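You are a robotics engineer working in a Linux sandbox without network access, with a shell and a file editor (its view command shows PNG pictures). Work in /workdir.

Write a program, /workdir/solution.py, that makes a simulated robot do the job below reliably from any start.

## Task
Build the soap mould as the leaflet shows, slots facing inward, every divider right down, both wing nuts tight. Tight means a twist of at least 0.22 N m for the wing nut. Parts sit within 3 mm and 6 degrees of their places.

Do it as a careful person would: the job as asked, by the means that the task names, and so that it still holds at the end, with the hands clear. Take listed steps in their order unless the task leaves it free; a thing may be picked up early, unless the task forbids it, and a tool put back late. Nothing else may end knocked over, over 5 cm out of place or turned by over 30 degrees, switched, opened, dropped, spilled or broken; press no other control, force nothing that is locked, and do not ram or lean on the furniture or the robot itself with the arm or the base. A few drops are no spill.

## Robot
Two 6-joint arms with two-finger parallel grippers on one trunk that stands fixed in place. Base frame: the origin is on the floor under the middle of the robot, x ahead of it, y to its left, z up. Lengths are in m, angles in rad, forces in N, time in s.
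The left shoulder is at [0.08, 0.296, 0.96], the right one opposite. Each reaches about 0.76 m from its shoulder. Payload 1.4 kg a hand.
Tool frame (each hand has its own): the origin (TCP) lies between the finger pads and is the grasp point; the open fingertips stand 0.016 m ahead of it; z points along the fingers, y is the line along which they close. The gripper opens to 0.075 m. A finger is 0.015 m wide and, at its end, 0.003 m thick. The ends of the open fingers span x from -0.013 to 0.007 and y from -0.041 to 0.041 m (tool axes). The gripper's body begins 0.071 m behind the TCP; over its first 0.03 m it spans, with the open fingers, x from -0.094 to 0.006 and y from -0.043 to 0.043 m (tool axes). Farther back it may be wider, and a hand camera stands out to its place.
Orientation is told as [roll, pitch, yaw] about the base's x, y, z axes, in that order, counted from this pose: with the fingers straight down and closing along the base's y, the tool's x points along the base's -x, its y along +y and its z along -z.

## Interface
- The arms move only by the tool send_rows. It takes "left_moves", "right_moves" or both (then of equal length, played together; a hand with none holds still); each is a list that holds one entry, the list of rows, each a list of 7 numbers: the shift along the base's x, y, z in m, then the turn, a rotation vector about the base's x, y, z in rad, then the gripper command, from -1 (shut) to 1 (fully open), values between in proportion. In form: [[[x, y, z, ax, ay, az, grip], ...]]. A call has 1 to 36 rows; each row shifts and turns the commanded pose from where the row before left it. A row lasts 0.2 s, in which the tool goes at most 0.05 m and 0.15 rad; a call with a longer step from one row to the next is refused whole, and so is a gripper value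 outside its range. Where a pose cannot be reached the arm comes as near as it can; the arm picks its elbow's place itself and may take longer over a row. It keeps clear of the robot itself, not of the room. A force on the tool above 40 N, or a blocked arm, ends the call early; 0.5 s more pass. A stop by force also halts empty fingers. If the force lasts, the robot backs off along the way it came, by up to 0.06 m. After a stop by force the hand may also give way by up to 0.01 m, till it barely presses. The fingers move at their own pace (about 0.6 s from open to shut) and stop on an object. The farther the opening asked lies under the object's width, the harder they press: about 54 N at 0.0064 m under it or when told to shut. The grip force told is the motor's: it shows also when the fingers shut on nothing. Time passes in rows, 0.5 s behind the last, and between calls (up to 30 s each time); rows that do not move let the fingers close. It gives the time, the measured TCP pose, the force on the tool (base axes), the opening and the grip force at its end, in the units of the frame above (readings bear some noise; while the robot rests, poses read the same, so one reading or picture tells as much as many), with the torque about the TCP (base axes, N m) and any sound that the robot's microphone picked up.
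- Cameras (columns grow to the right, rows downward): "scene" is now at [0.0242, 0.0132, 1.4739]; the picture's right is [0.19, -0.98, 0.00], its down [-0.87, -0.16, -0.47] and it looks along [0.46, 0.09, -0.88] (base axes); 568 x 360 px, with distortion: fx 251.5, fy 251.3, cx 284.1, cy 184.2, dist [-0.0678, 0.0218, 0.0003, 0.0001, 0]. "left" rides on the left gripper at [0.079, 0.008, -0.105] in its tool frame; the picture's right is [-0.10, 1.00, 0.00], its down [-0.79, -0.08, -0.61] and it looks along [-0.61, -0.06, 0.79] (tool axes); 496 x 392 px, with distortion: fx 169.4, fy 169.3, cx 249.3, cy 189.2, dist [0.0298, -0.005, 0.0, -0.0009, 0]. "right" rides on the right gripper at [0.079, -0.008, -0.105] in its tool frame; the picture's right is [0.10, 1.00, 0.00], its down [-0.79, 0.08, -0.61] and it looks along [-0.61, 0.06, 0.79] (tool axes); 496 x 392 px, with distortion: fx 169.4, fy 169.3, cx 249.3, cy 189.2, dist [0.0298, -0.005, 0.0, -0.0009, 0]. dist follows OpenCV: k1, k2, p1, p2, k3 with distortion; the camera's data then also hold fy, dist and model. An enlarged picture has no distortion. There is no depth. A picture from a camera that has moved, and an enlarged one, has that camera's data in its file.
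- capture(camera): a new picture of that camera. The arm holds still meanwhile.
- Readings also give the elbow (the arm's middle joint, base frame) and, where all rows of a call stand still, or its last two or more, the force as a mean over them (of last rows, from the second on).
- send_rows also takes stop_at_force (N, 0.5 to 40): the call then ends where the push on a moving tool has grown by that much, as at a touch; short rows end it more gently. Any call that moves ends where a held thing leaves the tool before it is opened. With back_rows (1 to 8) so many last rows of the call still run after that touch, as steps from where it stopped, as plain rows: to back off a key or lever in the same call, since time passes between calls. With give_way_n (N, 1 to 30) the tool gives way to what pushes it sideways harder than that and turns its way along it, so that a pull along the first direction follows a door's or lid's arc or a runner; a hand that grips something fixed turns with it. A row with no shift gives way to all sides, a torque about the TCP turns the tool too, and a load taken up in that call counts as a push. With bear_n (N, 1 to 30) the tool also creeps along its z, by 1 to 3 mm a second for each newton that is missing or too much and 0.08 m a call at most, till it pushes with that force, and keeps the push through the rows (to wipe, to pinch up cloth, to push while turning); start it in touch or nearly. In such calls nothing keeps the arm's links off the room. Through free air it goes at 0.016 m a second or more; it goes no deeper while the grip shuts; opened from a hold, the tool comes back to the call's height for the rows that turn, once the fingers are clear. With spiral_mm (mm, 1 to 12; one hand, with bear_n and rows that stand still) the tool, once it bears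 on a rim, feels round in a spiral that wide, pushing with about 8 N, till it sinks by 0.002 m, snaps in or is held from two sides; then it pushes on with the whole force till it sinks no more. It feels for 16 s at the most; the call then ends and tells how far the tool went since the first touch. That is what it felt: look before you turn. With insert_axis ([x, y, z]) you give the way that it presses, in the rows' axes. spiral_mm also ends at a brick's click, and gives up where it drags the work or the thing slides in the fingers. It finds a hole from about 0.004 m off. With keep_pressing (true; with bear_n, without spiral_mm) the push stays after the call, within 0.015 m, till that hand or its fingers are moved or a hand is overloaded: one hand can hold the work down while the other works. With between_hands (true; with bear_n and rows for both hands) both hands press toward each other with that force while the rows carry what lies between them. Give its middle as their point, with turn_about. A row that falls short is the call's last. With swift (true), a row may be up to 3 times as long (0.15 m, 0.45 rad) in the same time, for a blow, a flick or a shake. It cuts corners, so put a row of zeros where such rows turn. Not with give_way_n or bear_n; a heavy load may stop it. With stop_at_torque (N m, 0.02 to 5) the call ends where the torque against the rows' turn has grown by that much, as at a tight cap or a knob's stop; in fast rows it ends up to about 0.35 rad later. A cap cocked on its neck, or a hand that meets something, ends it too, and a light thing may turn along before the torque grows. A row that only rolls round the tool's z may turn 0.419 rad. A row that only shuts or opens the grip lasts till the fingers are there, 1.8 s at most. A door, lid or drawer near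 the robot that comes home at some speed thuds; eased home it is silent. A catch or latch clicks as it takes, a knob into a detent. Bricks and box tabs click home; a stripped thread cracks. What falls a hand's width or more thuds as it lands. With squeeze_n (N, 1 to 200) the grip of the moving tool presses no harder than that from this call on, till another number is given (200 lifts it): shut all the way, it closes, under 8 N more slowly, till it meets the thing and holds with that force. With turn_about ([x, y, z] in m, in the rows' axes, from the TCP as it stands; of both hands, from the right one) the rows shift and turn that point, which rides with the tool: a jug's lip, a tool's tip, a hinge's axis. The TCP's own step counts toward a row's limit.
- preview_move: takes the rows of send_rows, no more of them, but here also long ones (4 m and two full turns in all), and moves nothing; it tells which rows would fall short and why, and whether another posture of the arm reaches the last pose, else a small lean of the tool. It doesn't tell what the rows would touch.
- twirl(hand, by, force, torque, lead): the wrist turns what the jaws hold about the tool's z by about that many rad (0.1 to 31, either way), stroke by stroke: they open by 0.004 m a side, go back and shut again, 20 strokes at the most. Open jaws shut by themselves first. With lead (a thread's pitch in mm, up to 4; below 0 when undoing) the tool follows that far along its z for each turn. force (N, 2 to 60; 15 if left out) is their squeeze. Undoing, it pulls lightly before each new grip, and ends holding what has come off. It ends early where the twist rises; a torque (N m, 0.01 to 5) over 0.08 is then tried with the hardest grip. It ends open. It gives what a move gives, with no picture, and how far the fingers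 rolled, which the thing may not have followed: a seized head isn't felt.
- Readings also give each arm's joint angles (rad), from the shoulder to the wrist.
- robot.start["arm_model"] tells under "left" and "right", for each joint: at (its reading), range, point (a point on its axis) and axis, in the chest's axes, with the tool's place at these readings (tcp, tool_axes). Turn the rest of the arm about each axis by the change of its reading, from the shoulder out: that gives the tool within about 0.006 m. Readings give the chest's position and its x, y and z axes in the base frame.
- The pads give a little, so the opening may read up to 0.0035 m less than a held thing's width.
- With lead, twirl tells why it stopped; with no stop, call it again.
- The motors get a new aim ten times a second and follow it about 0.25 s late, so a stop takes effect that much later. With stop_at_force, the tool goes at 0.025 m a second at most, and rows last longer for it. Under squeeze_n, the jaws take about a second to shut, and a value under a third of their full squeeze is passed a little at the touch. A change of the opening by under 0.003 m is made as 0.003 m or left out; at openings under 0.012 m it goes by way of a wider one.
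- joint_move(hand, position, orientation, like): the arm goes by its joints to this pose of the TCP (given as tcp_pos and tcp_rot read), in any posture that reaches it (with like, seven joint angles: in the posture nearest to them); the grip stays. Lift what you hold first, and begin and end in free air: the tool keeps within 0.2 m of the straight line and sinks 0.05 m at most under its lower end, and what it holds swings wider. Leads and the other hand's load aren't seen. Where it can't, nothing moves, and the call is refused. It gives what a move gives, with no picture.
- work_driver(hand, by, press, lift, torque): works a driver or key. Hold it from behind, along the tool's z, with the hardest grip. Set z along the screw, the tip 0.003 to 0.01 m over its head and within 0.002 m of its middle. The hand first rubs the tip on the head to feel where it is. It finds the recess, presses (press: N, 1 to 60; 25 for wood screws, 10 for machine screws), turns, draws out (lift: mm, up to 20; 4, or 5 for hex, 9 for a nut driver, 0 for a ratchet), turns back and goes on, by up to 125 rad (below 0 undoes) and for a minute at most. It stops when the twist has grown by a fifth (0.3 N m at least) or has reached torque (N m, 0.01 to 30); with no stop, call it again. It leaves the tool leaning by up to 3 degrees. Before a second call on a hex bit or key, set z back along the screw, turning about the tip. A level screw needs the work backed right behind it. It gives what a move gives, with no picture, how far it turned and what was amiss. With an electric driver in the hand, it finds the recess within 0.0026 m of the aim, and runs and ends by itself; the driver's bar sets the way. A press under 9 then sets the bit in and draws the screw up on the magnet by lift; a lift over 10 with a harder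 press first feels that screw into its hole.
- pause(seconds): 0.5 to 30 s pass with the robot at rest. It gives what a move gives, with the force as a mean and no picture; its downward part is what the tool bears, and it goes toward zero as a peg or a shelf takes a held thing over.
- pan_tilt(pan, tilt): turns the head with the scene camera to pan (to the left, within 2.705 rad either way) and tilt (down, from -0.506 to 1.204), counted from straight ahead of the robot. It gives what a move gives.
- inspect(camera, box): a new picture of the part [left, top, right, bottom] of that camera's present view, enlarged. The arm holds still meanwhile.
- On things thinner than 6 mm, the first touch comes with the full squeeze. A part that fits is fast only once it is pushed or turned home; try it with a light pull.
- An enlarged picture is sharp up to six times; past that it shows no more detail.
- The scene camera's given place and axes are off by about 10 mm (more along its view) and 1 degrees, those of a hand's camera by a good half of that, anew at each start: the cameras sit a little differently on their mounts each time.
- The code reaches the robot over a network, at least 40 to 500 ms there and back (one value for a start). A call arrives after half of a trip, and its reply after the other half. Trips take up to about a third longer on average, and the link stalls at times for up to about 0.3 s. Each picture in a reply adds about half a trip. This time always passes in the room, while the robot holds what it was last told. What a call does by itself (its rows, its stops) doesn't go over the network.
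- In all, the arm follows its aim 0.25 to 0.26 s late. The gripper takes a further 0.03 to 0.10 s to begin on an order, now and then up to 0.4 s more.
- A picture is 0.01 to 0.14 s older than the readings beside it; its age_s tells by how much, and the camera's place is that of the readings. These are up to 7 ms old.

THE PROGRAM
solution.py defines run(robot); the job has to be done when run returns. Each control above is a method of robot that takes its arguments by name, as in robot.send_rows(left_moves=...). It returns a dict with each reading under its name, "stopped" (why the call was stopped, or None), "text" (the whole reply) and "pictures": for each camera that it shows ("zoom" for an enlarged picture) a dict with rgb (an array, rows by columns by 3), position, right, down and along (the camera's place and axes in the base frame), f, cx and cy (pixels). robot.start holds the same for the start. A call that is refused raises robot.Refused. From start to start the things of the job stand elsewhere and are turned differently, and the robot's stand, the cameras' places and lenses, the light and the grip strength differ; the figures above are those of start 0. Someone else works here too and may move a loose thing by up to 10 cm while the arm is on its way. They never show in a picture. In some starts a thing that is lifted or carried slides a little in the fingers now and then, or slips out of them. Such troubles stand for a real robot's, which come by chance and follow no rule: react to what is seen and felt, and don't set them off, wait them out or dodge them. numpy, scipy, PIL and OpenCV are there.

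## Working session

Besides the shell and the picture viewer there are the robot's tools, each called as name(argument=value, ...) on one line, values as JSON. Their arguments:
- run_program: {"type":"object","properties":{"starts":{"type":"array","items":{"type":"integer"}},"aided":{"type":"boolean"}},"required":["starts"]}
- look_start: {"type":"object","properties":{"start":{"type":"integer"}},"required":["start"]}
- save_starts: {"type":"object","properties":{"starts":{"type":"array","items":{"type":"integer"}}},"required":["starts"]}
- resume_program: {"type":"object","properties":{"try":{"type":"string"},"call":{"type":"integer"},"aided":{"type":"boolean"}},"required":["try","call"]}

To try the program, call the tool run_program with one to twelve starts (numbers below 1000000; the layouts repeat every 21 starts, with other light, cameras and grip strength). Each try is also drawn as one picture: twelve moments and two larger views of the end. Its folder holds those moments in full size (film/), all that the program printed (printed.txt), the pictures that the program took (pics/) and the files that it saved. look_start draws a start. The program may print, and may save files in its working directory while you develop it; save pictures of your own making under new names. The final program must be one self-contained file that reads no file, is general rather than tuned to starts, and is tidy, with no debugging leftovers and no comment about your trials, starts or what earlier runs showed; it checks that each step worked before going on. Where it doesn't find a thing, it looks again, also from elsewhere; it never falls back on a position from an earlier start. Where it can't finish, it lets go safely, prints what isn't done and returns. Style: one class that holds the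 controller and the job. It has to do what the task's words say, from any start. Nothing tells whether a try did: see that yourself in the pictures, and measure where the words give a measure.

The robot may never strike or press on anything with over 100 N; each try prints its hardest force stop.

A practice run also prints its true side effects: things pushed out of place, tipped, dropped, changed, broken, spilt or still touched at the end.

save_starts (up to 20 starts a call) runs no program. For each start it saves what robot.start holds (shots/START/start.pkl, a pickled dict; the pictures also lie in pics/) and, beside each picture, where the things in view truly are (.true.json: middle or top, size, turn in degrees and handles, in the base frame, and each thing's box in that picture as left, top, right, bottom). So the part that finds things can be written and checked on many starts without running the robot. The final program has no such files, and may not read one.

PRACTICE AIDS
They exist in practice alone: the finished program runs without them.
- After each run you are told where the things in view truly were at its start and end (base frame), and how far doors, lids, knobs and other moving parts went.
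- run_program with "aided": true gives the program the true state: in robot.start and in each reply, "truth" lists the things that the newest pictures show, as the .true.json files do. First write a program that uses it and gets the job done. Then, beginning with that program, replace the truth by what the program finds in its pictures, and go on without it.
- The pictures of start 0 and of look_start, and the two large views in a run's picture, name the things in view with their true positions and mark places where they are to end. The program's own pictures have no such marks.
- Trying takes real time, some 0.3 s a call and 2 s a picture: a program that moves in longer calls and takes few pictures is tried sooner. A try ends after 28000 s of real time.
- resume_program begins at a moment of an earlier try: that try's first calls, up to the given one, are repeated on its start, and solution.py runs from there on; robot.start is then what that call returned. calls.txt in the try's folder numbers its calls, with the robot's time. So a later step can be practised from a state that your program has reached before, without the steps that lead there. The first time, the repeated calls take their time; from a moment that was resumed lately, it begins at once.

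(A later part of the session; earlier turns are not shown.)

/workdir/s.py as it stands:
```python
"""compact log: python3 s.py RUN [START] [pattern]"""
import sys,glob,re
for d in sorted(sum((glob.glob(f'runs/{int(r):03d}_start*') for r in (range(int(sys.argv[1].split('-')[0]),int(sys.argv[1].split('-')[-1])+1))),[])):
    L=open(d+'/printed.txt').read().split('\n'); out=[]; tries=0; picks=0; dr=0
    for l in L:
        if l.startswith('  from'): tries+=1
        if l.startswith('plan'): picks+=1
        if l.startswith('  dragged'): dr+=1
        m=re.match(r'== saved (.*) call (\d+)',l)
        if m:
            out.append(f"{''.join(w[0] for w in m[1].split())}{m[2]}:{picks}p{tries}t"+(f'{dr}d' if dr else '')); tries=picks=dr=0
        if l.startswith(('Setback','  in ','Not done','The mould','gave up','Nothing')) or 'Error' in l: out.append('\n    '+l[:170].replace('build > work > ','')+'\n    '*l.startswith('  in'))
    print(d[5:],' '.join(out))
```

run_program(starts=[1,2,3,4,5,6,7,8], aided=true)

```text
start 1: the program ran to its end; ended at 1319 s after 622 calls; force stops 0; side effects: mould end is still touched; picture: runs/034_start1/film.png
truly, at the start (base frame, m): mould base middle [0.51, -0.091, 0.784], turned -113.0 degrees; long mould side middle [0.313, 0.275, 0.764], turned -84.0 degrees; short mould end middle [0.439, 0.193, 0.76], turned 66.0 degrees; clamp bar middle [0.296, -0.113, 0.748], turned 33.0 degrees; long mould side middle [0.37, 0.213, 0.764], turned 84.0 degrees; short mould end middle [0.457, 0.092, 0.76], turned 173.0 degrees; clamp bar middle [0.496, 0.324, 0.748], turned -39.0 degrees; long divider middle [0.396, -0.409, 0.764], turned -120.0 degrees; cross divider middle [0.308, -0.357, 0.773], turned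 -120.0 degrees; cross divider middle [0.337, -0.374, 0.773], turned -120.0 degrees; cross divider middle [0.367, -0.391, 0.773], turned -120.0 degrees; wing nut middle [0.297, -0.27, 0.747], turned 98.0 degrees; wing nut middle [0.297, -0.505, 0.747], turned -168.0 degrees; divider block middle [0.352, -0.383, 0.747], turned -120.0 degrees
truly, at the end (base frame, m): mould base middle [0.355, -0.033, 0.784], turned -92.0 degrees; long mould side middle [0.302, -0.032, 0.778], turned -92.0 degrees; short mould end middle [0.358, 0.059, 0.782], turned 178.0 degrees; clamp bar middle [0.422, -0.518, 0.748], turned -57.0 degrees; long mould side middle [0.409, -0.036, 0.778], turned 88.0 degrees; short mould end middle [0.353, -0.126, 0.782], turned -2.0 degrees; clamp bar middle [0.496, 0.324, 0.748], turned -39.0 degrees; long divider middle [0.396, -0.409, 0.764], turned -120.0 degrees; cross divider middle [0.308, -0.357, 0.773], turned -120.0 degrees; cross divider middle [0.337, -0.374, 0.773], turned -120.0 degrees; cross divider middle [0.367, -0.391, 0.773], turned -120.0 degrees; wing nut middle [0.297, -0.27, 0.747], turned 98.0 degrees; wing nut middle [0.297, -0.505, 0.747], turned -168.0 degrees; divider block middle [0.352, -0.383, 0.747], turned -120.0 degrees
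[0. 0. 0.] fix [0. 0. 0.]
   change [-0.8  0.1 -1.   0.3 -0.   0. ]
  at [-0.4 -0.5  1.4 -0.1 -0.2 -0.1] [-0.2  0.7  3.1]
#137 look l BASE z6.0 0.98/101 1.00/55 1.00/105 0.00/0 1.00/100 shift [ 0.5 -0.5  0. ] fix [-0.3 -0.   0.1] held [-0.2  0.  -0.1 -0.  -0.  -0. ]
  from [-0.4 -0.7  3.6 -0.1  0.1 -0.1]
#138 side r END z4.1 0.95/432 0.99/230 0.87/98 0.00/0 0.84/105 shift [0. 0. 0.] fix [0. 0. 0.]
   change [ 0.9  0.1  0.2  0.5 -0.3  0. ]
  at [ 0.9  0.1  0.9  0.2 -0.4 -0.2] [ 0.5 -1.2  4. ]
#139 look l BASE z6.0 0.97/92 0.79/55 1.00/113 0.00/0 0.96/101 shift [-0.2 -0.  -0. ] fix [-0. -0.  0.] held [-0.5  0.1 -0.2 -0.2  0.1 -0. ]
  from [-0.4  0.1  3.6 -0.1  0.2  0.1]
#140 side r END z4.1 0.96/471 0.97/234 1.00/102 0.00/0 0.84/109 shift [0. 0. 0.] fix [0. 0. 0.]
   change [-1.   0.1 -1.   0.4  0.1  0. ]
  at [ 0.6  0.3  0.7  0.2 -0.2 -0. ] [ 2.7 -5.   0.9]
#141 look l BASE z6.0 0.98/105 0.87/65 0.98/114 0.00/0 0.91/105 shift [-0.2  0.2  0.1] fix [-0.1  0.1  0. ] held [ 1.   0.   0.2 -0.1 -0.1  0.1]
  from [ 0.1 -0.2  3.5 -0.1 -0.  -0.1]
#142 side r END z4.1 0.96/478 1.00/231 1.00/104 0.00/0 0.91/114 shift [0. 0. 0.] fix [0. 0. 0.]
   change [-0.2  0.1  1.4  0.4  0.2  0. ]
  at [ 0.6 -0.6  1.1  0.1 -0.1 -0.1] [ 2.4 -2.4  3.6]
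#143 look l BASE z6.0 0.98/95 0.79/59 0.96/111 0.00/0 0.81/94 shift [-0.2 -0.3 -0. ] fix [ 0.  0. -0.] held [-0.5  0.1 -0.2 -0.2  0.1 -0. ]
  from [-0.3 -0.1  3.3 -0.   0.3 -0.1]
#144 side r END z4.1 0.97/473 1.00/236 0.99/100 0.00/0 0.90/115 shift [0. 0. 0.] fix [0. 0. 0.]
   change [ 0.1  0.1 -0.5  0.3 -0.1  0. ]
  at [ 0.7 -0.   0.8  0.2 -0.2 -0.1] [ 1.4 -0.5  3.2]
#145 look l BASE z6.0 0.95/105 0.80/63 0.98/111 0.00/0 0.96/98 shift [ 0.  0. -0.] fix [-0.  -0.1  0. ] held [-0.5  0.1 -0.1 -0.1 -0.   0. ]
  from [-0.6  0.4  2.4  0.1  0.1  0. ]
#146 side r END z4.1 0.96/475 0.99/238 0.99/101 0.00/0 0.93/117 shift [0. 0. 0.] fix [0. 0. 0.]
   change [ 0.5  0.1  0.1  0.3 -0.   0. ]
  at [ 0.6  0.1  0.9  0.3 -0.2 -0.3] [-1.4  1.9  3. ]
#147 look l BASE z5.9 1.00/97 0.77/55 0.98/113 0.00/0 0.96/102 shift [-0.1 -0.3  0. ] fix [-0.2  0.1  0. ] held [-0.4  0.  -0.1 -0.1  0.  -0. ]
  from [ 0.3  0.5  4.   0.1 -0.  -0.1]
#148 side r END z4.1 0.97/478 0.96/239 0.99/104 0.00/0 0.92/114 shift [0. 0. 0.] fix [0. 0. 0.]
   change [-0.2  0.1 -0.   0.3  0.   0. ]
  at [ 0.6  0.4  0.6  0.2 -0.1 -0.1] [ 1.7 -5.7  3.2]
Setback: the short end would not go in.
  in build > work > fit_in > insert call 622 t 1318.2
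== saved trouble call 622 t 1318.2
gave up

start 2: the program ran to its end; ended at 710 s after 437 calls; force stops 0; side effects: none; picture: runs/034_start2/film.png
truly, at the start (base frame, m): mould base middle [0.484, 0.043, 0.784], turned -67.0 degrees; long mould side middle [0.331, 0.45, 0.764], turned -87.0 degrees; short mould end middle [0.461, 0.245, 0.76], turned 172.0 degrees; clamp bar middle [0.296, 0.04, 0.748], turned -28.0 degrees; long mould side middle [0.375, 0.37, 0.764], turned 90.0 degrees; short mould end middle [0.531, 0.402, 0.76], turned 175.0 degrees; clamp bar middle [0.483, 0.304, 0.748], turned 89.0 degrees; long divider middle [0.531, -0.248, 0.764], turned -106.0 degrees; cross divider middle [0.433, -0.22, 0.773], turned -106.0 degrees; cross divider middle [0.466, -0.229, 0.773], turned -106.0 degrees; cross divider middle [0.498, -0.238, 0.773], turned -106.0 degrees; wing nut middle [0.322, -0.099, 0.747], turned 31.0 degrees; wing nut middle [0.363, -0.262, 0.747], turned -178.0 degrees; divider block middle [0.482, -0.234, 0.747], turned -106.0 degrees
truly, at the end (base frame, m): mould base middle [0.354, 0.003, 0.784], turned -92.0 degrees; long mould side middle [0.407, 0.001, 0.778], turned 88.0 degrees; short mould end middle [0.358, 0.095, 0.782], turned 178.0 degrees; clamp bar middle [0.364, -0.357, 0.748], turned -120.0 degrees; long mould side middle [0.301, 0.005, 0.778], turned -92.0 degrees; short mould end middle [0.35, -0.089, 0.782], turned -3.0 degrees; clamp bar middle [0.483, 0.304, 0.748], turned 89.0 degrees; long divider middle [0.355, 0.004, 0.78], turned -92.0 degrees; cross divider middle [0.434, -0.22, 0.773], turned -105.0 degrees; cross divider middle [0.466, -0.23, 0.773], turned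 -105.0 degrees; cross divider middle [0.499, -0.239, 0.773], turned -105.0 degrees; wing nut middle [0.301, -0.208, 0.75], turned 0.0 degrees; wing nut middle [0.363, -0.262, 0.747], turned -178.0 degrees; divider block middle [0.483, -0.234, 0.747], turned -105.0 degrees
. 740.] -180
located wing nut [0.46 0.37 0.35] [ 368.69 -272.44  747.57] -151
located wing nut [0.43 0.35 0.27] [ 296.17 -221.4   747.57] -167
  scores [767.76]
#96 examine r BASE z1.7 0.97/403 0.94/209 0.97/338 0.99/183 0.84/126 0.97/116 shift [-0.7  0.2  1.1] fix [-1.2  0.2 -0.2]
  scores [775.55]
#97 examine r BASE z1.8 0.96/399 0.95/215 0.98/349 1.00/182 0.91/133 0.97/132 shift [-0.   0.1 -0. ] fix [-0.   0.  -0.1]
== saved stock call 388 t 642.9
  scores [385.82 198.98]
#98 examine r BLOCK z2.5 0.83/192 0.98/190 0.98/182 0.98/131 shift [ 3.6  2.5 -0.1] fix [0.7 0.3 0. ]
  scores [379.85 379.83 195.32 194.91]
#99 examine r BLOCK z2.9 0.83/180 0.98/189 0.98/178 0.98/135 shift [ 0.  0. -0.] fix [-0.   0.2  0.1]
plan cross divider [4.23 7.36] right slop (0, 0) tip [-1.  0. 56.] tilt [0, 0] to [353.1  -44.41 762.  ] 177
#100 look r CROSS z3.2 0.96/129 0.94/196 0.86/165 0.59/147 shift [1.1 1.9 0.4] fix [1.8 0.2 0. ]
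#101 look r CROSS z3.2 0.97/120 0.92/98 0.90/141 0.48/129 shift [-0.8 -1.8 -0.3] fix [ 0.1  0.1 -0.1]
Setback: the cross divider is no longer in its place.
  in build > work > fit_in > fetch > pick > approach call 396 t 655.0
== saved trouble call 396 t 655.0
located base [0.44] [353.75  -0.08 740.  ] 87
located divider block [0.42] [ 479.23 -240.05  740.  ] -105
located clamp bar [0.91 0.52 0.83] [ 362. -366.  740.] 149
located clamp bar [0.9  0.56 0.78] [484. 302. 740.] -180
located wing nut [0.44 0.36 0.28] [ 365.15 -273.12  747.57] -161
located wing nut [0.42 0.31 0.24] [ 300.68 -220.44  747.57] -151
  scores [797.74]
#102 examine r BASE z1.7 0.96/401 0.95/214 0.99/338 0.97/175 0.87/131 0.97/128 shift [0.2 1.  0.1] fix [-1.2  0.3 -0.1]
  scores [794.82]
#103 examine r BASE z1.8 0.96/406 0.95/216 0.99/343 0.99/177 0.83/131 0.97/132 shift [ 0.   0.1 -0. ] fix [-0.1  0.1 -0.1]
== saved stock call 432 t 702.4
  scores [390.93 205.91]
#104 examine r BLOCK z2.4 0.82/198 0.98/187 0.99/185 0.99/134 shift [ 2.3 -0.3 -0.4] fix [ 1.7  0.2 -0.1]
  scores [389.66 389.56 209.47 208.33]
#105 examine r BLOCK z2.9 0.83/184 0.96/186 0.98/184 0.98/132 shift [-0.1 -0.  -0. ] fix [-0.1  0.2  0.1]
plan cross divider [4.26 7.39] right slop (0, 0) tip [-1.  0. 56.] tilt [0, 0] to [351.93 -43.46 762.  ] 177
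#106 look r CROSS z3.2 0.94/128 0.95/199 0.84/180 0.49/127 shift [1.2 2.  0.4] fix [1.4 0.3 0. ]
Setback: the cross divider is no longer in its place.
  in build > work > fit_in > fetch > pick > approach call 437 t 709.8
== saved trouble call 437 t 709.8
gave up

start 3: the program ran to its end; ended at 758 s after 474 calls; force stops 0; side effects: mould end on the floor; picture: runs/034_start3/film.png
truly, at the start (base frame, m): mould base middle [0.559, 0.067, 0.784], turned 100.0 degrees; long mould side middle [0.349, 0.492, 0.764], turned 87.0 degrees; short mould end middle [0.513, 0.309, 0.76], turned -157.0 degrees; clamp bar middle [0.367, 0.098, 0.748], turned -18.0 degrees; long mould side middle [0.405, 0.33, 0.764], turned -83.0 degrees; short mould end middle [0.624, 0.283, 0.76], turned -60.0 degrees; clamp bar middle [0.559, 0.426, 0.748], turned -13.0 degrees; long divider middle [0.578, -0.242, 0.764], turned -64.0 degrees; cross divider middle [0.486, -0.286, 0.773], turned -64.0 degrees; cross divider middle [0.517, -0.272, 0.773], turned -64.0 degrees; cross divider middle [0.547, -0.257, 0.773], turned -64.0 degrees; wing nut middle [0.415, -0.088, 0.747], turned -81.0 degrees; wing nut middle [0.335, -0.309, 0.747], turned -109.0 degrees; divider block middle [0.532, -0.264, 0.747], turned -64.0 degrees
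truly, at the end (base frame, m): mould base middle [0.363, 0.0, 0.784], turned 90.0 degrees; long mould side middle [0.31, -0.001, 0.778], turned -90.0 degrees; short mould end middle [0.363, 0.091, 0.782], turned 180.0 degrees; clamp bar middle [0.467, 0.432, 0.748], turned 178.0 degrees; long mould side middle [0.416, -0.001, 0.778], turned 90.0 degrees; clamp bar middle [0.559, 0.426, 0.748], turned -13.0 degrees; long divider middle [0.578, -0.242, 0.764], turned -64.0 degrees; cross divider middle [0.486, -0.286, 0.773], turned -64.0 degrees; cross divider middle [0.517, -0.272, 0.773], turned -64.0 degrees; cross divider middle [0.547, -0.257, 0.773], turned -64.0 degrees; wing nut middle [0.387, -0.226, 0.75], turned 178.0 degrees; wing nut middle [0.335, -0.309, 0.747], turned -109.0 degrees; divider block middle [0.532, -0.264, 0.747], turned -64.0 degrees
4.3   747.57] -116
located wing nut [0.51 0.42 0.34] [ 398.68 -220.44  747.57] -151
  scores [545.19]
#99 examine l BASE z1.7 0.95/426 0.66/122 0.98/289 0.97/137 0.03/17 shift [ 0.  -0.6 -0. ] fix [-0.5 -0.  -0.1] held [-0.3  0.1 -0.   0.1 -0.   0.3]
  scores [546.88]
#100 examine l BASE z1.8 0.95/413 0.76/139 0.98/290 0.94/135 0.00/15 shift [ 0. -0. -0.] fix [-0.  -0.  -0.1] held [-0.2  0.1 -0.   0.  -0.   0.2]
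== saved stock call 427 t 684.2
#101 load l END z3.5 0.21/41 shift [0. 0. 0.] fix [0. 0. 0.] held [ 2.8 -0.1 -1.1 -0.6 -1.   1.5]
#102 look l BASE z1.4 0.97/169 0.93/126 1.00/303 0.86/105 0.33/20 shift [ 1.7 -4.4  0.4] fix [-1.   0.3 -0. ] held [-0.1  0.6 -0.  -0.3 -0.  -0.3]
  watch [42. 35. 41.] [ 0.22 -0.39  0.98] [-0.07  0.13 -0.65  0.44 -0.5   0.5 ]
#103 side r END z3.8 0.74/472 0.96/217 0.97/160 0.87/116 0.05/21 shift [0. 0. 0.] fix [0. 0. 0.]
   change [ 0.1 -0.  -0.3 -0.   0.2  0. ]
#104 look l BASE z6.0 0.97/114 0.98/98 1.00/176 0.00/0 0.05/25 shift [ 0.6  1.5 -0. ] fix [ 0.7 -0.   0. ] held [ 0.5 -0.1  0.1 -0.1  0.  -0.1]
  from [-0.6 -0.9 42.5 -0.1 -0.1  0.1]
#105 side r END z3.9 0.73/408 1.00/216 1.00/90 0.94/51 0.03/15 shift [0. 0. 0.] fix [0. 0. 0.]
   change [-1.1  0.  -3.4 -0.  -0.2 -0. ]
Setback: the short end cannot be made out over the base.
  in build > work > fit_in > insert > height_over > side_view call 442 t 707.1
== saved trouble call 442 t 707.1
located base [0.42] [358.39   9.87 740.  ] 92
located divider block [0.38] [ 537.03 -248.06  740.  ] -62
located clamp bar [0.61 0.46 0.53] [536. 428. 740.] 74
located clamp bar [0.51 0.46 0.49] [444. 424. 740.] 85
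located wing nut [0.5  0.42 0.34] [ 388.59 -221.63  747.57] -176
located wing nut [0.47 0.35 0.44] [ 352.88 -303.77  747.57] -113
  scores [470.99]
#106 examine l BASE z1.7 0.96/314 0.47/93 0.98/314 1.00/154 0.03/16 shift [ 1.5 -0.  -0.3] fix [-0.2 -0.1 -0. ] held [ 0.4 -0.2  0.  -0.1  0.  -0.3]
  scores [465.35]
#107 examine l BASE z1.8 0.95/316 0.40/86 0.97/307 1.00/154 0.00/17 shift [ 0.1 -0.1  0. ] fix [-0.1 -0.  -0. ] held [ 0.3 -0.2  0.1 -0.1  0.  -0.1]
== saved stock call 464 t 741.2
#108 load l END z3.5 0.12/4 shift [0. 0. 0.] fix [0. 0. 0.] held [ 0.4  0.   3.4  0.1 -1.5 -0. ]
  put [ 0.5 -0.9 -7.5 -0.1 -0.  -0.1] [-0.1  0.  -0.7]
#109 look l END z2.9 0.00/0 shift [ 0. -0.  0.] fix [0. 0. 0.]
Setback: the short end did not stay as it was set down.
  in build > work > fit_in > fetch > lay_down > put_down call 474 t 757.6
== saved trouble call 474 t 757.6
gave up

start 4: the program ran to its end; ended at 1210 s after 697 calls; force stops 0; side effects: none; picture: runs/034_start4/film.png
truly, at the start (base frame, m): mould base middle [0.581, 0.177, 0.784], turned 94.0 degrees; long mould side middle [0.386, 0.482, 0.764], turned 93.0 degrees; short mould end middle [0.428, 0.183, 0.76], turned 106.0 degrees; clamp bar middle [0.423, -0.092, 0.748], turned 175.0 degrees; long mould side middle [0.457, 0.382, 0.764], turned 84.0 degrees; short mould end middle [0.554, 0.383, 0.76], turned 59.0 degrees; clamp bar middle [0.712, 0.425, 0.748], turned -31.0 degrees; long divider middle [0.58, -0.146, 0.764], turned -74.0 degrees; cross divider middle [0.482, -0.174, 0.773], turned -74.0 degrees; cross divider middle [0.515, -0.164, 0.773], turned -74.0 degrees; cross divider middle [0.547, -0.155, 0.773], turned -74.0 degrees; wing nut middle [0.44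, 0.034, 0.747], turned 110.0 degrees; wing nut middle [0.33, -0.118, 0.747], turned 136.0 degrees; divider block middle [0.531, -0.16, 0.747], turned -74.0 degrees
truly, at the end (base frame, m): mould base middle [0.36, 0.084, 0.784], turned 92.0 degrees; long mould side middle [0.414, 0.086, 0.778], turned 92.0 degrees; short mould end middle [0.357, 0.176, 0.782], turned -178.0 degrees; clamp bar middle [0.364, -0.026, 0.804], turned 92.0 degrees; long mould side middle [0.307, 0.083, 0.778], turned -88.0 degrees; short mould end middle [0.363, -0.008, 0.782], turned 2.0 degrees; clamp bar middle [0.645, 0.451, 0.748], turned -55.0 degrees; long divider middle [0.36, 0.084, 0.78], turned 92.0 degrees; cross divider middle [0.359, 0.129, 0.789], turned 2.0 degrees; wing nut middle [0.407, -0.385, 0.75], turned 32.0 degrees; wing nut middle [0.33, -0.118, 0.747], turned 136.0 degrees; leaflet middle [0.83, 0.097, 0.873], turned -95.0 degrees; divider block middle [0.533, -0.16, 0.747], turned -73.0 degrees
/68 0.69/138 0.75/120 0.94/118 1.00/188 1.00/177 0.80/119 1.00/25 0.85/203 shift [0. 0. 0.] fix [0. 0. 0.]
   change [ 0.1  0.  -0.  -0.  -0.  -0. ]
  at [-0.6  0.4 16.9  0.  -0.1 -0.1] [ 2.1  1.7 -1.4]
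#173 side l BAR z2.2 1.00/74 1.00/68 0.77/145 0.83/120 0.98/120 0.97/186 0.96/163 0.80/121 1.00/22 0.87/204 shift [0. 0. 0.] fix [0. 0. 0.]
   change [-0.7  0.   1.7 -0.  -0.1 -0. ]
  at [-0.5  0.   8.5 -0.4  0.2  0.1] [-1.3 -0.6  6.1]
#174 look r BASE z6.0 1.00/137 1.00/51 0.00/0 1.00/45 0.92/145 1.00/74 0.94/74 1.00/86 0.00/0 0.76/143 shift [-0.3  0.2  0.1] fix [0. 0. 0.] held [ 0.6  0.  -0.3  0.1  0.1  0. ]
  from [ 0.9  0.4  9.1  0.1 -0.1 -0.1]
#175 side l BAR z2.2 1.00/63 1.00/68 0.74/143 0.77/140 0.97/119 0.98/171 1.00/157 0.70/117 1.00/24 0.94/189 shift [0. 0. 0.] fix [0. 0. 0.]
   change [ 0.4  0.1 -1.6  0.  -0.1  0. ]
  at [-0.6  0.4 -0.3 -0.2 -0.1  0.1] [-1.2  0.8 -1.2]
#176 side l BAR z2.2 0.98/67 1.00/68 0.74/145 0.82/140 0.98/120 0.98/172 0.99/154 0.75/119 1.00/23 0.97/202 shift [0. 0. 0.] fix [0. 0. 0.]
   change [-0.8  0.1  1.1 -0.   0.   0. ]
  at [-0.4  0.3  0.2 -0.2  0.   0.2] [-0.2  0.   2.1]
#177 side l BAR z2.2 0.98/82 1.00/69 0.70/139 0.80/139 0.95/119 0.98/174 0.99/154 0.77/117 1.00/26 0.97/239 shift [0. 0. 0.] fix [0. 0. 0.]
   change [-0.4  0.1  0.3  0.  -0.1  0. ]
  at [-0.4  0.1  0.3  0.  -0.1  0. ] [-2.9 -2.7 -1.6]
== saved clamp bar call 681 t 1180.1
  scores [161.97  97.8   56.83]
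#178 examine l BAR z3.2 0.97/268 shift [ 9.5 11.1 -1.1] fix [-1.4 -0.4  0.2]
  scores [156.21 -28.74]
#179 examine l BAR z4.2 0.97/267 shift [0.3 0.1 0.2] fix [ 0.2 -0.2  0. ]
plan clamp bar [14.58 13.19] left slop (0, 15) tip [54.06 -0.   23.22] tilt [38, 38] to [390. 420. 740.] 150
#180 look l BAR z3.4 0.98/222 shift [-0.2 -3.2 -0.5] fix [-3.1 -0.2  0.3]
#181 look l BAR z4.9 0.55/171 shift [0.1 1.9 0.2] fix [ 0.  -0.3  0.1]
  approach miss [-2.  -0.2 -0.6 -0.1 -0.1 -0.1] [ 3.  -0.2  0.7]
  width 0.0168 0.018000000000000002
#182 load l BAR z5.0 0.96/77 shift [0. 0. 0.] fix [0. 0. 0.] held [-0.2  0.3  2.6  1.2  0.7 -0.2]
  LAG call 697 left [0. 0. 0.] q [ 16.  51. -18.  29.   4. -15.] stopped in row 8 (left hand): the held thing left the tool; the commanded pose is now the measured one []
Setback: the left arm was stopped on its way (stopped in row 8 (left hand): the held thing left the tool; the commanded pose is now the measured one).
  in build > work > fit_in > fetch > put_down > travel call 697 t 1209.4
== saved trouble call 697 t 1209.4
gave up

start 5: the program ran to its end; ended at 321 s after 203 calls; force stops 0; side effects: none; picture: runs/034_start5/film.png
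truly, at the start (base frame, m): mould base middle [0.494, -0.119, 0.784], turned 94.0 degrees; long mould side middle [0.315, 0.237, 0.764], turned 81.0 degrees; short mould end middle [0.503, 0.114, 0.76], turned -91.0 degrees; clamp bar middle [0.329, -0.003, 0.748], turned 149.0 degrees; long mould side middle [0.401, 0.253, 0.764], turned -109.0 degrees; short mould end middle [0.632, 0.16, 0.76], turned -51.0 degrees; clamp bar middle [0.588, 0.327, 0.748], turned -25.0 degrees; long divider middle [0.531, -0.419, 0.764], turned -104.0 degrees; cross divider middle [0.432, -0.395, 0.773], turned -104.0 degrees; cross divider middle [0.465, -0.403, 0.773], turned -104.0 degrees; cross divider middle [0.498, -0.411, 0.773], turned -104.0 degrees; wing nut middle [0.318, -0.158, 0.747], turned -92.0 degrees; wing nut middle [0.314, -0.296, 0.747], turned 149.0 degrees; divider block middle [0.482, -0.407, 0.747], turned -104.0 degrees; leaflet middle [0.76, -0.191, 0.873], turned -81.0 degrees
truly, at the end (base frame, m): mould base middle [0.494, -0.119, 0.784], turned 94.0 degrees; long mould side middle [0.315, 0.237, 0.764], turned 81.0 degrees; short mould end middle [0.46, 0.208, 0.76], turned 60.0 degrees; clamp bar middle [0.398, 0.447, 0.748], turned -89.0 degrees; long mould side middle [0.401, 0.253, 0.764], turned -109.0 degrees; short mould end middle [0.632, 0.16, 0.76], turned -51.0 degrees; clamp bar middle [0.588, 0.327, 0.748], turned -25.0 degrees; long divider middle [0.531, -0.419, 0.764], turned -104.0 degrees; cross divider middle [0.432, -0.395, 0.773], turned -104.0 degrees; cross divider middle [0.465, -0.403, 0.773], turned -104.0 degrees; cross divider middle [0.498, -0.411, 0.773], turned -104.0 degrees; wing nut middle [0.318, -0.158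, 0.747], turned -92.0 degrees; wing nut middle [0.314, -0.296, 0.747], turned 149.0 degrees; divider block middle [0.482, -0.407, 0.747], turned -104.0 degrees
3.  0.1] fix [ 0.   0.1 -0.1]
  scores [374.02]
#20 examine r BASE z1.9 0.88/799 shift [0.  0.1 0. ] fix [ 0.  0. -0.]
== saved stock call 159 t 254.4
  scores [ 70.3   58.7   15.21   9.38  -9.77 -25.77 -25.83 -26.06]
#21 examine r NUT z4.8 0.79/164 shift [ 0.9 -1.1 13.7] fix [-2.4  0.   0.1]
  scores [ 72.38  60.56 -41.33 -42.06]
#22 examine r NUT z6.0 0.80/161 shift [-0.4 -0.3 -0.4] fix [-1.  0.  0.]
plan wing nut [2.39] right slop (0, 0) tip [ 0.   11.76 19.63] tilt [32, -38] to [ 330.   -390.    742.84] 150
  LAG call 163 right [0. 0. 0.] q [ 32.  12.  52.   9. -10.  28.] None (row 8: the arm would meet the robot's body; short by 0.005 m and 0.105 rad)
Setback: the right arm was stopped on its way (out of reach).
  in build > work > bring_base > set_aside > fetch > pick > approach > travel call 163 t 262.6
== saved trouble call 163 t 262.6
  LAG call 166 right [0. 0. 0.] q [ 32.  12.  52.   9. -10.  28.] None (row 1: the arm would meet the robot's body; short by 0.015 m and 0.035 rad)
located base [0.45] [ 484. -118.  740.] 93
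located divider block [0.45] [ 473.49 -408.34  740.  ] -104
located long side [0.67 0.3  0.3 ] [390. 256. 740.] 71
located long side [0.59 0.26 0.25] [304. 244. 740.] 80
located clamp bar [0.73 0.49 0.72] [390. 450. 740.] -180
located clamp bar [0.57 0.47 0.54] [580. 330. 740.] -116
located short end [0.64 0.36 0.36] [448. 210. 740.] 60
located short end [0.56 0.37 0.35] [618. 158. 740.] 129
located wing nut [0.51 0.3  0.42] [ 317.01 -167.46  747.57] -111
located wing nut [0.49 0.37 0.44] [ 296.75 -298.36  747.57] 131
  scores [397.11]
#23 examine r BASE z1.7 0.98/805 shift [ 3.1  0.7 -0.1] fix [0.  0.1 0. ]
  scores [376.91]
#24 examine r BASE z1.9 0.91/794 shift [ 0. -0. -0.] fix [ 0.  0. -0.]
== saved stock call 199 t 313.0
  scores [ 70.42  56.01   9.77   6.19  -7.54 -17.47 -23.23 -23.97]
#25 examine r NUT z4.4 0.85/172 shift [ 2.2  7.1 19.1] fix [-2.  -0.   0.1]
  scores [ 63.3   50.59 -39.95 -45.18]
#26 examine r NUT z6.0 0.78/149 shift [-0.4 -0.4 -0.5] fix [-1.3  0.   0. ]
plan wing nut [2.36] right slop (0, 0) tip [ 0.   11.76 19.63] tilt [31, -38] to [ 330.   -390.    742.84] 150
  LAG call 203 right [0. 0. 0.] q [ 32.  11.  52.   9. -11.  28.] None (row 8: the arm would meet the robot's body; short by 0.004 m and 0.105 rad)
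Setback: the right arm was stopped on its way (out of reach).
  in build > work > bring_base > set_aside > fetch > pick > approach > travel call 203 t 321.2
== saved trouble call 203 t 321.2
gave up

start 6: the program ran to its end; ended at 848 s after 512 calls; force stops 0; side effects: mould side on the floor; picture: runs/034_start6/film.png
truly, at the start (base frame, m): mould base middle [0.606, 0.121, 0.784], turned 99.0 degrees; long mould side middle [0.416, 0.419, 0.764], turned -94.0 degrees; short mould end middle [0.565, 0.3, 0.76], turned -9.0 degrees; clamp bar middle [0.414, 0.039, 0.748], turned -117.0 degrees; long mould side middle [0.583, 0.376, 0.764], turned -178.0 degrees; short mould end middle [0.405, 0.158, 0.76], turned 69.0 degrees; clamp bar middle [0.559, 0.481, 0.748], turned -93.0 degrees; long divider middle [0.576, -0.235, 0.764], turned -70.0 degrees; cross divider middle [0.48, -0.27, 0.773], turned -70.0 degrees; cross divider middle [0.512, -0.258, 0.773], turned -70.0 degrees; cross divider middle [0.544, -0.247, 0.773], turned -70.0 degrees; wing nut middle [0.465, -0.058, 0.747], turned 33.0 degrees; wing nut middle [0.411, -0.196, 0.747], turned -159.0 degrees; divider block middle [0.528, -0.252, 0.747], turned -70.0 degrees
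truly, at the end (base frame, m): mould base middle [0.41, 0.012, 0.784], turned 88.0 degrees; long mould side middle [0.464, 0.01, 0.778], turned 88.0 degrees; short mould end middle [0.565, 0.3, 0.76], turned -9.0 degrees; clamp bar middle [0.381, -0.347, 0.748], turned 178.0 degrees; long mould side middle [0.516, 0.555, 0.006], turned -75.0 degrees; short mould end middle [0.402, 0.256, 0.76], turned -151.0 degrees; clamp bar middle [0.559, 0.481, 0.748], turned -93.0 degrees; long divider middle [0.576, -0.235, 0.764], turned -70.0 degrees; cross divider middle [0.48, -0.27, 0.773], turned -70.0 degrees; cross divider middle [0.512, -0.258, 0.773], turned -70.0 degrees; cross divider middle [0.544, -0.247, 0.773], turned -70.0 degrees; wing nut middle [0.404, -0.503, 0.75], turned 145.0 degrees; wing nut middle [0.411, -0.196, 0.747], turned -159.0 degrees; divider block middle [0.528, -0.252, 0.747], turned -70.0 degrees
47.57] -175
located wing nut [0.47 0.41 0.29] [ 421.12 -484.86  747.57] -71
  scores [444.03]
#101 examine l BASE z1.7 1.00/502 0.99/331 0.01/12 shift [ 4.9 -3.1  1. ] fix [-0.4  0.1  0.3] held [ 0.1 -0.2  0.   0.1  0.   0.2]
  scores [455.22]
#102 examine l BASE z1.8 1.00/514 0.98/323 0.00/9 shift [-0. -0.  0.] fix [-0.  -0.   0.1] held [-0.   0.   0.   0.   0.  -0.1]
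== saved stock call 466 t 770.3
#103 load l SIDE z1.8 0.00/0 shift [0. 0. 0.] fix [0. 0. 0.] held [ 0.  0.  0. -0. -0. -0.]
#104 look l BASE z1.4 0.71/480 0.99/276 0.00/0 shift [-0.3  1.5  0.1] fix [ 0.7  0.1 -0.2] held [ 0.  0.  0. -0. -0. -0.]
  watch [ 82. 130.  75.  93. 151.  81. 101. 180. 123. 238.  75.  88.] [ 0.37 -0.28  1.  ] [-0.08  0.11 -0.49  0.73 -0.47  0.35]
#105 side r SIDE z2.4 0.93/512 1.00/364 0.04/41 shift [0. 0. 0.] fix [0. 0. 0.]
   change [ 0.1 -0.2 -3.3  0.2  2.2  0.2]
#106 look l BASE z6.0 0.89/439 1.00/80 0.03/4 shift [-0.1 -0.1  0. ] fix [-0.7  0.   0.2] held [-1.7 -0.  -0.  -0.  -0.   0. ]
  from [-0.6  0.2  9.2 -0.1  0.  -0.1]
#107 side r SIDE z2.6 0.94/473 0.99/366 0.05/6 shift [0. 0. 0.] fix [0. 0. 0.]
   change [-0.   0.  -1.7 -0.1 -0.8 -0. ]
Setback: the long side cannot be made out over the base.
  in build > work > fit_in > insert > height_over > side_view call 481 t 794.9
== saved trouble call 481 t 794.9
located base [0.45] [404.23  28.79 740.  ] 90
located divider block [0.4] [ 529.61 -231.72  740.  ] -69
located clamp bar [0.72 0.51 0.67] [ 386. -328.  740.] -90
located clamp bar [0.45 0.26 0.39] [534. 486. 740.] -180
located short end [0.59 0.43 0.41] [388. 270. 740.] 30
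located short end [0.54 0.37 0.36] [546. 312. 740.] 173
located wing nut [0.6  0.43 0.37] [ 416.31 -186.63  747.57] -153
located wing nut [0.46 0.38 0.3 ] [ 413.54 -476.1   747.57] -35
  scores [427.77]
#108 examine l BASE z1.7 1.00/503 1.00/314 0.02/16 shift [ 7.2 -2.5 -0.1] fix [-0.3  0.1  0.3] held [ 0.4 -0.3  0.   0.1  0.   0.3]
  scores [439.08]
#109 examine l BASE z1.9 1.00/512 0.99/311 0.00/21 shift [-0.  -0.1 -0. ] fix [-0.1  0.   0.1] held [ 0.2 -0.2  0.  -0.1  0.   0. ]
== saved stock call 503 t 831.0
#110 load l SIDE z1.9 0.00/0 shift [0. 0. 0.] fix [0. 0. 0.] held [ 0.  0.  0.  0. -0.  0.]
  put [-0.4  0.9 -7.1  0.   0.1  0. ] [-0.2 -0.8  1. ]
#111 look l SIDE z1.9 0.00/0 shift [0. 0. 0.] fix [ 0.  0. -0.]
Setback: the long side did not stay as it was set down.
  in build > work > fit_in > fetch > lay_down > put_down call 512 t 848.1
== saved trouble call 512 t 848.1
gave up

start 7: the program ran to its end; ended at 446 s after 283 calls; force stops 0; side effects: mould side is still touched; picture: runs/034_start7/film.png
truly, at the start (base frame, m): mould base middle [0.531, -0.055, 0.784], turned -100.0 degrees; long mould side middle [0.323, 0.32, 0.764], turned 102.0 degrees; short mould end middle [0.477, 0.233, 0.76], turned 35.0 degrees; clamp bar middle [0.358, -0.087, 0.748], turned 19.0 degrees; long mould side middle [0.557, 0.165, 0.764], turned 1.0 degrees; short mould end middle [0.327, 0.076, 0.76], turned 48.0 degrees; clamp bar middle [0.6, 0.273, 0.748], turned 174.0 degrees; long divider middle [0.572, -0.316, 0.764], turned -74.0 degrees; cross divider middle [0.474, -0.344, 0.773], turned -74.0 degrees; cross divider middle [0.507, -0.335, 0.773], turned -74.0 degrees; cross divider middle [0.539, -0.325, 0.773], turned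 -74.0 degrees; wing nut middle [0.366, -0.386, 0.747], turned 176.0 degrees; wing nut middle [0.371, -0.504, 0.747], turned -147.0 degrees; divider block middle [0.523, -0.33, 0.747], turned -74.0 degrees
truly, at the end (base frame, m): mould base middle [0.359, -0.018, 0.784], turned -92.0 degrees; long mould side middle [0.409, -0.024, 0.79], turned 88.0 degrees; short mould end middle [0.477, 0.233, 0.76], turned 35.0 degrees; clamp bar middle [0.392, -0.301, 0.748], turned -150.0 degrees; long mould side middle [0.557, 0.165, 0.764], turned 1.0 degrees; short mould end middle [0.389, 0.356, 0.76], turned -59.0 degrees; clamp bar middle [0.6, 0.273, 0.748], turned 174.0 degrees; long divider middle [0.572, -0.316, 0.764], turned -74.0 degrees; cross divider middle [0.474, -0.344, 0.773], turned -74.0 degrees; cross divider middle [0.507, -0.335, 0.773], turned -74.0 degrees; cross divider middle [0.539, -0.325, 0.773], turned -74.0 degrees; wing nut middle [0.366, -0.386, 0.747], turned 176.0 degrees; wing nut middle [0.371, -0.504, 0.747], turned -147.0 degrees; divider block middle [0.523, -0.33, 0.747], turned -74.0 degrees; leaflet middle [0.836, -0.016, 0.873], turned -87.0 degrees
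.5 0.92/934 0.54/319 shift [0. 0. 0.] fix [0. 0. 0.]
   change [-0.8 -0.1  0.4 -0.3 -0.1  0.1]
#44 look l BASE z6.0 0.46/411 0.85/226 shift [0.9 1.9 0.1] fix [ 0.3 -0.1 -0.2] held [ 0.8  0.1 -0.1  0.4  0.  -0.2]
Setback: the base is no longer in its place.
  in build > work > fit_in > insert > feel_in > sight_seat call 232 t 366.7
== saved trouble call 232 t 366.7
located base [0.5] [354. -22. 740.] -92
located divider block [0.4] [ 520.77 -331.09  740.  ] -73
located long side [0.39 0.27 0.3 ] [546. 162. 740.] 179
located clamp bar [0.78 0.54 0.61] [ 390. -302.  740.] -60
located clamp bar [0.45 0.37 0.4 ] [598. 270. 740.] -101
located short end [0.61 0.35 0.36] [476. 238. 740.] 34
located short end [0.54 0.33 0.29] [382. 352. 740.] 121
located wing nut [0.6  0.46 0.45] [ 363.33 -397.63  747.57] 176
located wing nut [0.52 0.34 0.48] [ 373.61 -514.95  747.57] -158
  scores [499.68]
#45 examine r BASE z1.7 1.00/854 shift [1.8 3.5 0.5] fix [-1.3 -0.1 -0. ]
  scores [499.85]
#46 examine r BASE z1.8 1.00/861 shift [ 0.   0.1 -0. ] fix [-0.  -0.  -0.1]
== saved stock call 253 t 399.7
#47 load l SIDE z1.8 0.60/157 shift [0. 0. 0.] fix [0. 0. 0.] held [ 0.4  0.  -0.8  0.2  0.2 -0.1]
  put [ 1.1 -2.9 -1.4 -0.5 -0.4 -0. ] [-0.6 -1.7  0.7]
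#48 look l SIDE z1.9 0.97/202 shift [-0.4  0.2 -0. ] fix [ 0.9 -0.4 -0.2]
plan long side [0.89] left slop (0, 0) tip [56.79 -0.   45.93] tilt [10, 10] to [408.8  -19.77 754.  ] 89
#49 look l SIDE z1.8 0.96/200 shift [-0.1 -0.9 -0.2] fix [ 1.2 -0.4 -0.2]
#50 look l SIDE z1.8 0.97/205 shift [0.8 0.7 0.1] fix [ 0.4 -0.3 -0.1]
  approach miss [-0.8 -1.   0.6  0.4  0.   0.2] [ 1.   1.5 -0.3]
  width 0.0115 0.012
#51 load l SIDE z1.7 0.54/141 shift [0. 0. 0.] fix [0. 0. 0.] held [-0.1 -0.3  2.8 -0.4  0.1 -0.1]
#52 load l SIDE z1.7 0.73/170 shift [0. 0. 0.] fix [0. 0. 0.] held [ 1.5 -0.1  2.1 -0.2 -1.  -0.3]
#53 look l BASE z1.5 0.80/500 0.70/161 shift [ 0.7 -2.1 -0.4] fix [-0.6  0.   0.2] held [-0.  -0.1 -0.  -0.1 -0.   0. ]
  watch [185. 230. 166. 199. 184. 248. 148. 230. 194. 165. 197. 240.] [ 0.29 -0.33  0.95] [-0.19 -0.24 -0.04  0.04 -0.52  0.37]
#54 side r SIDE z2.5 0.94/818 0.66/329 shift [0. 0. 0.] fix [0. 0. 0.]
   change [-1.7 -0.2 -2.1 -0.4  0.6  0.3]
#55 look l BASE z6.0 0.47/364 0.73/189 shift [1.6 1.1 0.1] fix [-0.2 -0.1 -0.2] held [-0.1 -0.1  0.1 -0.3  0.1 -0.2]
Setback: the base is no longer in its place.
  in build > work > fit_in > insert > feel_in > sight_seat call 283 t 445.5
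== saved trouble call 283 t 445.5
gave up

start 8: the program ran to its end; ended at 915 s after 590 calls; force stops 0; side effects: none; picture: runs/034_start8/film.png
truly, at the start (base frame, m): mould base middle [0.466, 0.127, 0.784], turned 90.0 degrees; long mould side middle [0.327, 0.284, 0.764], turned -106.0 degrees; short mould end middle [0.657, 0.478, 0.76], turned -177.0 degrees; clamp bar middle [0.303, 0.009, 0.748], turned 176.0 degrees; long mould side middle [0.41, 0.407, 0.764], turned 86.0 degrees; short mould end middle [0.512, 0.337, 0.76], turned -178.0 degrees; clamp bar middle [0.649, 0.369, 0.748], turned -16.0 degrees; long divider middle [0.604, -0.189, 0.764], turned -123.0 degrees; cross divider middle [0.518, -0.134, 0.773], turned -123.0 degrees; cross divider middle [0.546, -0.152, 0.773], turned -123.0 degrees; cross divider middle [0.575, -0.171, 0.773], turned -123.0 degrees; wing nut middle [0.398, -0.089, 0.747], turned 40.0 degrees; wing nut middle [0.42, -0.218, 0.747], turned 72.0 degrees
truly, at the end (base frame, m): mould base middle [0.365, 0.017, 0.784], turned 89.0 degrees; long mould side middle [0.418, 0.015, 0.778], turned 89.0 degrees; short mould end middle [0.363, -0.076, 0.782], turned -2.0 degrees; clamp bar middle [0.397, -0.301, 0.748], turned 60.0 degrees; long mould side middle [0.312, 0.018, 0.778], turned -91.0 degrees; short mould end middle [0.368, 0.109, 0.782], turned 179.0 degrees; clamp bar middle [0.649, 0.369, 0.748], turned -16.0 degrees; long divider middle [0.366, 0.016, 0.78], turned -92.0 degrees; cross divider middle [0.517, -0.134, 0.773], turned -123.0 degrees; cross divider middle [0.546, -0.152, 0.773], turned -123.0 degrees; cross divider middle [0.575, -0.171, 0.773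], turned -123.0 degrees; wing nut middle [0.394, -0.396, 0.75], turned 149.0 degrees; wing nut middle [0.42, -0.218, 0.747], turned 72.0 degrees; divider block middle [0.56, -0.162, 0.747], turned -123.0 degrees
ar [0.89 0.54 0.82] [ 392. -302.  740.] 150
located clamp bar [0.48 0.47 0.44] [642. 372. 740.] 74
located wing nut [0.51 0.35 0.4 ] [ 406.35 -223.72  747.57] 88
located wing nut [0.52 0.4  0.33] [ 390.67 -392.37  747.57] -4
  scores [727.52]
#131 examine l BASE z1.7 0.98/257 0.95/208 0.97/345 0.97/161 0.91/126 0.93/134 shift [-0.9  0.3 -0.1] fix [-2.   0.2  0. ]
  scores [724.49]
#132 examine l BASE z1.8 0.99/264 0.94/210 0.99/344 0.98/163 0.85/122 0.95/135 shift [-0.  0. -0.] fix [0. 0. 0.]
== saved stock call 561 t 874.4
plan long divider [0.63] left slop (0, 0) tip [-21.   0.  37.] tilt [0, 0] to [362.79  16.52 762.  ] -91
#133 look l SPINE z2.2 0.98/144 0.88/137 0.71/178 1.00/198 1.00/114 0.79/83 shift [ 0.3 -1.1 -0.2] fix [-2.7  0.3 -0. ]
#134 look l SPINE z2.2 0.00/77 0.84/195 1.00/156 1.00/167 1.00/91 0.78/67 shift [0.4 0.7 0.2] fix [0.3 0.  0.2]
  approach miss [-0.1  0.4 -0.6 -0.1 -0.1 -0. ] [ 1.1  0.  -0.1]
  width 0.003 0.004
#135 load l SPINE z2.0 0.97/94 shift [0. 0. 0.] fix [0. 0. 0.] held [ 0.6 -0.1 -0.2  0.  -0.4  0.3]
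#136 load l SPINE z2.0 0.96/95 shift [0. 0. 0.] fix [0. 0. 0.] held [ 0.2  0.   0.2  0.  -0.8  0. ]
#137 look l BASE z1.4 0.52/264 0.95/254 0.97/234 1.00/116 1.00/4 0.80/78 shift [-1.1  0.3 -0.2] fix [-1.9  0.1 -0.3] held [-0.2 -0.2 -0.  -0.4 -0.  -0. ]
  watch [38. 74. 57. 31. 64. 58. 74.] [ 0.26 -0.4   1.02] [-0.05 -0.09  0.   -0.48 -0.18  0.68]
#138 side r SPINE z3.6 0.92/449 0.99/285 0.98/211 0.87/141 0.97/103 0.92/162 shift [0. 0. 0.] fix [0. 0. 0.]
   change [ 0.1 -0.1 -2.8 -0.2  1.2  0.1]
#139 look l BASE z6.0 0.11/114 0.88/216 1.00/199 1.00/150 1.00/2 1.00/91 shift [0.4 0.1 0.2] fix [-0.4  0.   0. ] held [ 0.1 -0.2 -0.  -0.1 -0.  -0.1]
  from [ 0.3 -1.1 41.2 -0.1 -0.1 -0.1]
#140 side r SPINE z3.8 0.93/464 0.97/297 1.00/211 0.87/108 0.97/105 0.95/149 shift [0. 0. 0.] fix [0. 0. 0.]
   change [ 0.2 -0.   0.5 -0.1 -0.1  0.1]
  at [ 0.1 -0.4 32.5 -0.2 -0.1  0. ] [0.5 1.6 0.4]
#141 side r SPINE z3.8 0.94/451 1.00/220 0.97/210 0.75/36 0.94/103 0.94/109 shift [0. 0. 0.] fix [0. 0. 0.]
   change [-0.5 -0.1  0.4  0.1  0.6  0. ]
  at [ 1.5  1.5 -0.   0.6  0.2  0. ] [ 0.6 -0.6  3.3]
#142 side r SPINE z3.8 0.95/478 0.98/291 0.97/210 0.91/114 1.00/105 0.92/157 shift [0. 0. 0.] fix [0. 0. 0.]
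   change [ 1.   0.2  3.2  0.  -0.1 -0. ]
  at [ 1.   0.2  3.2  0.  -0.1 -0. ] [-0.4  1.3 -0.6]
Setback: the long divider did not stay right down.
  in build > work > fit_in > insert call 590 t 915.2
== saved trouble call 590 t 915.2
gave up
```

```bash
cd /workdir && python3 s.py 34 | cut -c1-200; grep -h -E "LAG" runs/034_start*/printed.txt | cut -c1-170 | sed -E 's/; the commanded.*//' | head -30
```

```text
034_start1 s69:0p0t b200:3p0t5d ls232:1p1t ls263:1p1t se298:1p1t 
    Setback: the short end would not go in. 
      in fit_in > insert call 393 t 816.7
     t393:1p9t s414:0p0t 
    Setback: the short end would not go in. 
      in fit_in > insert call 493 t 1040.1
     t493:0p9t s514:0p0t 
    Setback: the short end would not go in. 
      in fit_in > insert call 622 t 1318.2
     t622:1p9t 
    gave up
034_start2 s68:0p0t b167:2p0t4d ls200:1p1t ls234:1p1t se266:1p1t se314:2p1t ld347:1p1t 
    Setback: the cross divider is no longer in its place. 
      in fit_in > fetch > pick > approach call 352 t 594.9
     t352:1p0t s388:0p0t 
    Setback: the cross divider is no longer in its place. 
      in fit_in > fetch > pick > approach call 396 t 655.0
     t396:1p0t s432:0p0t 
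    Setback: the cross divider is no longer in its place. 
      in fit_in > fetch > pick > approach call 437 t 709.8
     t437:1p0t 
    gave up
034_start3 s69:0p0t b204:2p0t7d ls237:1p1t ls275:1p1t se307:1p1t 
    Setback: the short end would not go in. 
      in fit_in > insert call 405 t 650.4
     t405:1p9t s427:0p0t 
    Setback: the short end cannot be made out over the base. 
      in fit_in > insert > height_over > side_view call 442 t 707.1
     t442:0p1t s464:0p0t 
    Setback: the short end did not stay as it was set down. 
      in fit_in > fetch > lay_down > put_down call 474 t 757.6
     t474:0p0t 
    gave up
034_start4 s67:0p0t b266:5p0t7d ls296:1p1t ls330:1p1t 
    Setback: the short end slipped out of the jaws. 
      in fit_in > fetch > pick > check_load call 340 t 596.3
     t340:1p0t s376:0p0t se406:1p1t se445:1p2t 
    Setback: the long divider did not stay right down. 
      in fit_in > insert call 478 t 826.3
     t478:1p1t s514:0p0t ld542:1p1t cd576:1p1t cd608:1p1t cd638:1p1t cb681:1p2t 
    Setback: the left arm was stopped on its way (stopped in row 8 (left hand): the held thing left the tool; the commanded pose is now the measured one). 
      in fit_in > fetch > put_down > travel call 697 t 1209.4
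     t697:1p0t 
    gave up
034_start5 s69:0p0t 
    Setback: the jaws did not get round the wing nut. 
      in bring_base > set_aside > fetch > pick > approach call 123 t 204.0
     t123:3p0t s159:0p0t 
    Setback: the right arm was stopped on its way (out of reach). 
      in bring_base > set_aside > fetch > pick > approach > travel call 163 t 262.6
     t163:1p0t s199:0p0t 
    Setback: the right arm was stopped on its way (out of reach). 
      in bring_base > set_aside > fetch > pick > approach > travel call 203 t 321.2
     t203:1p0t 
    gave up
034_start6 s69:0p0t b269:5p0t7d ls319:1p3t 
    Setback: the long side would not go in. 
      in fit_in > insert call 444 t 733.2
     t444:2p9t s466:0p0t 
    Setback: the long side cannot be made out over the base. 
      in fit_in > insert > height_over > side_view call 481 t 794.9
     t481:0p1t s503:0p0t 
    Setback: the long side did not stay as it was set down. 
      in fit_in > fetch > lay_down > put_down call 512 t 848.1
     t512:0p0t 
    gave up
034_start7 s68:0p0t b179:2p0t5d 
    Setback: the base is no longer in its place. 
      in fit_in > insert > feel_in > sight_seat call 201 t 315.0
     t201:1p0t s222:0p0t b222:0p0t 
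    Setback: the base is no longer in its place. 
      in fit_in > insert > feel_in > sight_seat call 232 t 366.7
     t232:0p0t s253:0p0t 
    Setback: the base is no longer in its place. 
      in fit_in > insert > feel_in > sight_seat call 283 t 445.5
     t283:1p0t 
    gave up
034_start8 s68:0p0t b211:4p0t4d ls242:1p1t 
    Setback: the long side did not stay right down. 
      in fit_in > insert call 318 t 511.5
     t318:1p6t s354:0p0t ls392:1p2t se434:1p2t se495:2p2t 
    Setback: the long divider did not stay right down. 
      in fit_in > insert call 525 t 827.1
     t525:1p1t s561:0p0t 
    Setback: the long divider did not stay right down. 
      in fit_in > insert call 590 t 915.2
     t590:1p1t 
    gave up
  LAG call 340 left [0. 0. 0.] q [ 11.  33.   5.  49.  19. -78.] stopped in row 6 (left hand): the held thing left the tool
  LAG call 697 left [0. 0. 0.] q [ 16.  51. -18.  29.   4. -15.] stopped in row 8 (left hand): the held thing left the tool
  LAG call 117 right [0. 0. 0.] q [ 37.   3.  56.   5. -19.  35.] None (row 1: the arm would meet the robot's body; short by 0.003 m and 0.035 rad)
  LAG call 118 right [0. 0. 0.] q [ 37.   3.  56.   5. -19.  35.] None (row 1: the arm would meet the robot's body; short by 0.009 m and 0.035 rad)
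  LAG call 119 right [0. 0. 0.] q [ 37.   3.  56.   5. -19.  35.] None (row 1: the arm would meet the robot's body; short by 0.01 m and 0.035 rad)
  LAG call 121 right [0. 0. 0.] q [ 37.   3.  56.   5. -19.  35.] None (row 1: the arm would meet the robot's body; short by 0.005 m and 0.035 rad)
  LAG call 122 right [0. 0. 0.] q [ 37.   3.  56.   5. -19.  35.] None (row 1: the arm would meet the robot's body; short by 0.005 m and 0.035 rad)
  LAG call 123 right [0. 0. 0.] q [ 37.   3.  56.   5. -19.  35.] None (row 2: the arm would meet the robot's body; short by 0.007 m and 0.035 rad)
  LAG call 126 right [0. 0. 0.] q [ 37.   3.  56.   5. -19.  35.] None (row 1: the arm would meet the robot's body; short by 0.015 m and 0.035 rad)
  LAG call 163 right [0. 0. 0.] q [ 32.  12.  52.   9. -10.  28.] None (row 8: the arm would meet the robot's body; short by 0.005 m and 0.105 rad)
  LAG call 166 right [0. 0. 0.] q [ 32.  12.  52.   9. -10.  28.] None (row 1: the arm would meet the robot's body; short by 0.015 m and 0.035 rad)
  LAG call 203 right [0. 0. 0.] q [ 32.  11.  52.   9. -11.  28.] None (row 8: the arm would meet the robot's body; short by 0.004 m and 0.105 rad)
  LAG call 168 left [16. 26.  0.] q [-39.  56. -24.  56.  -0. -99.] None []
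```

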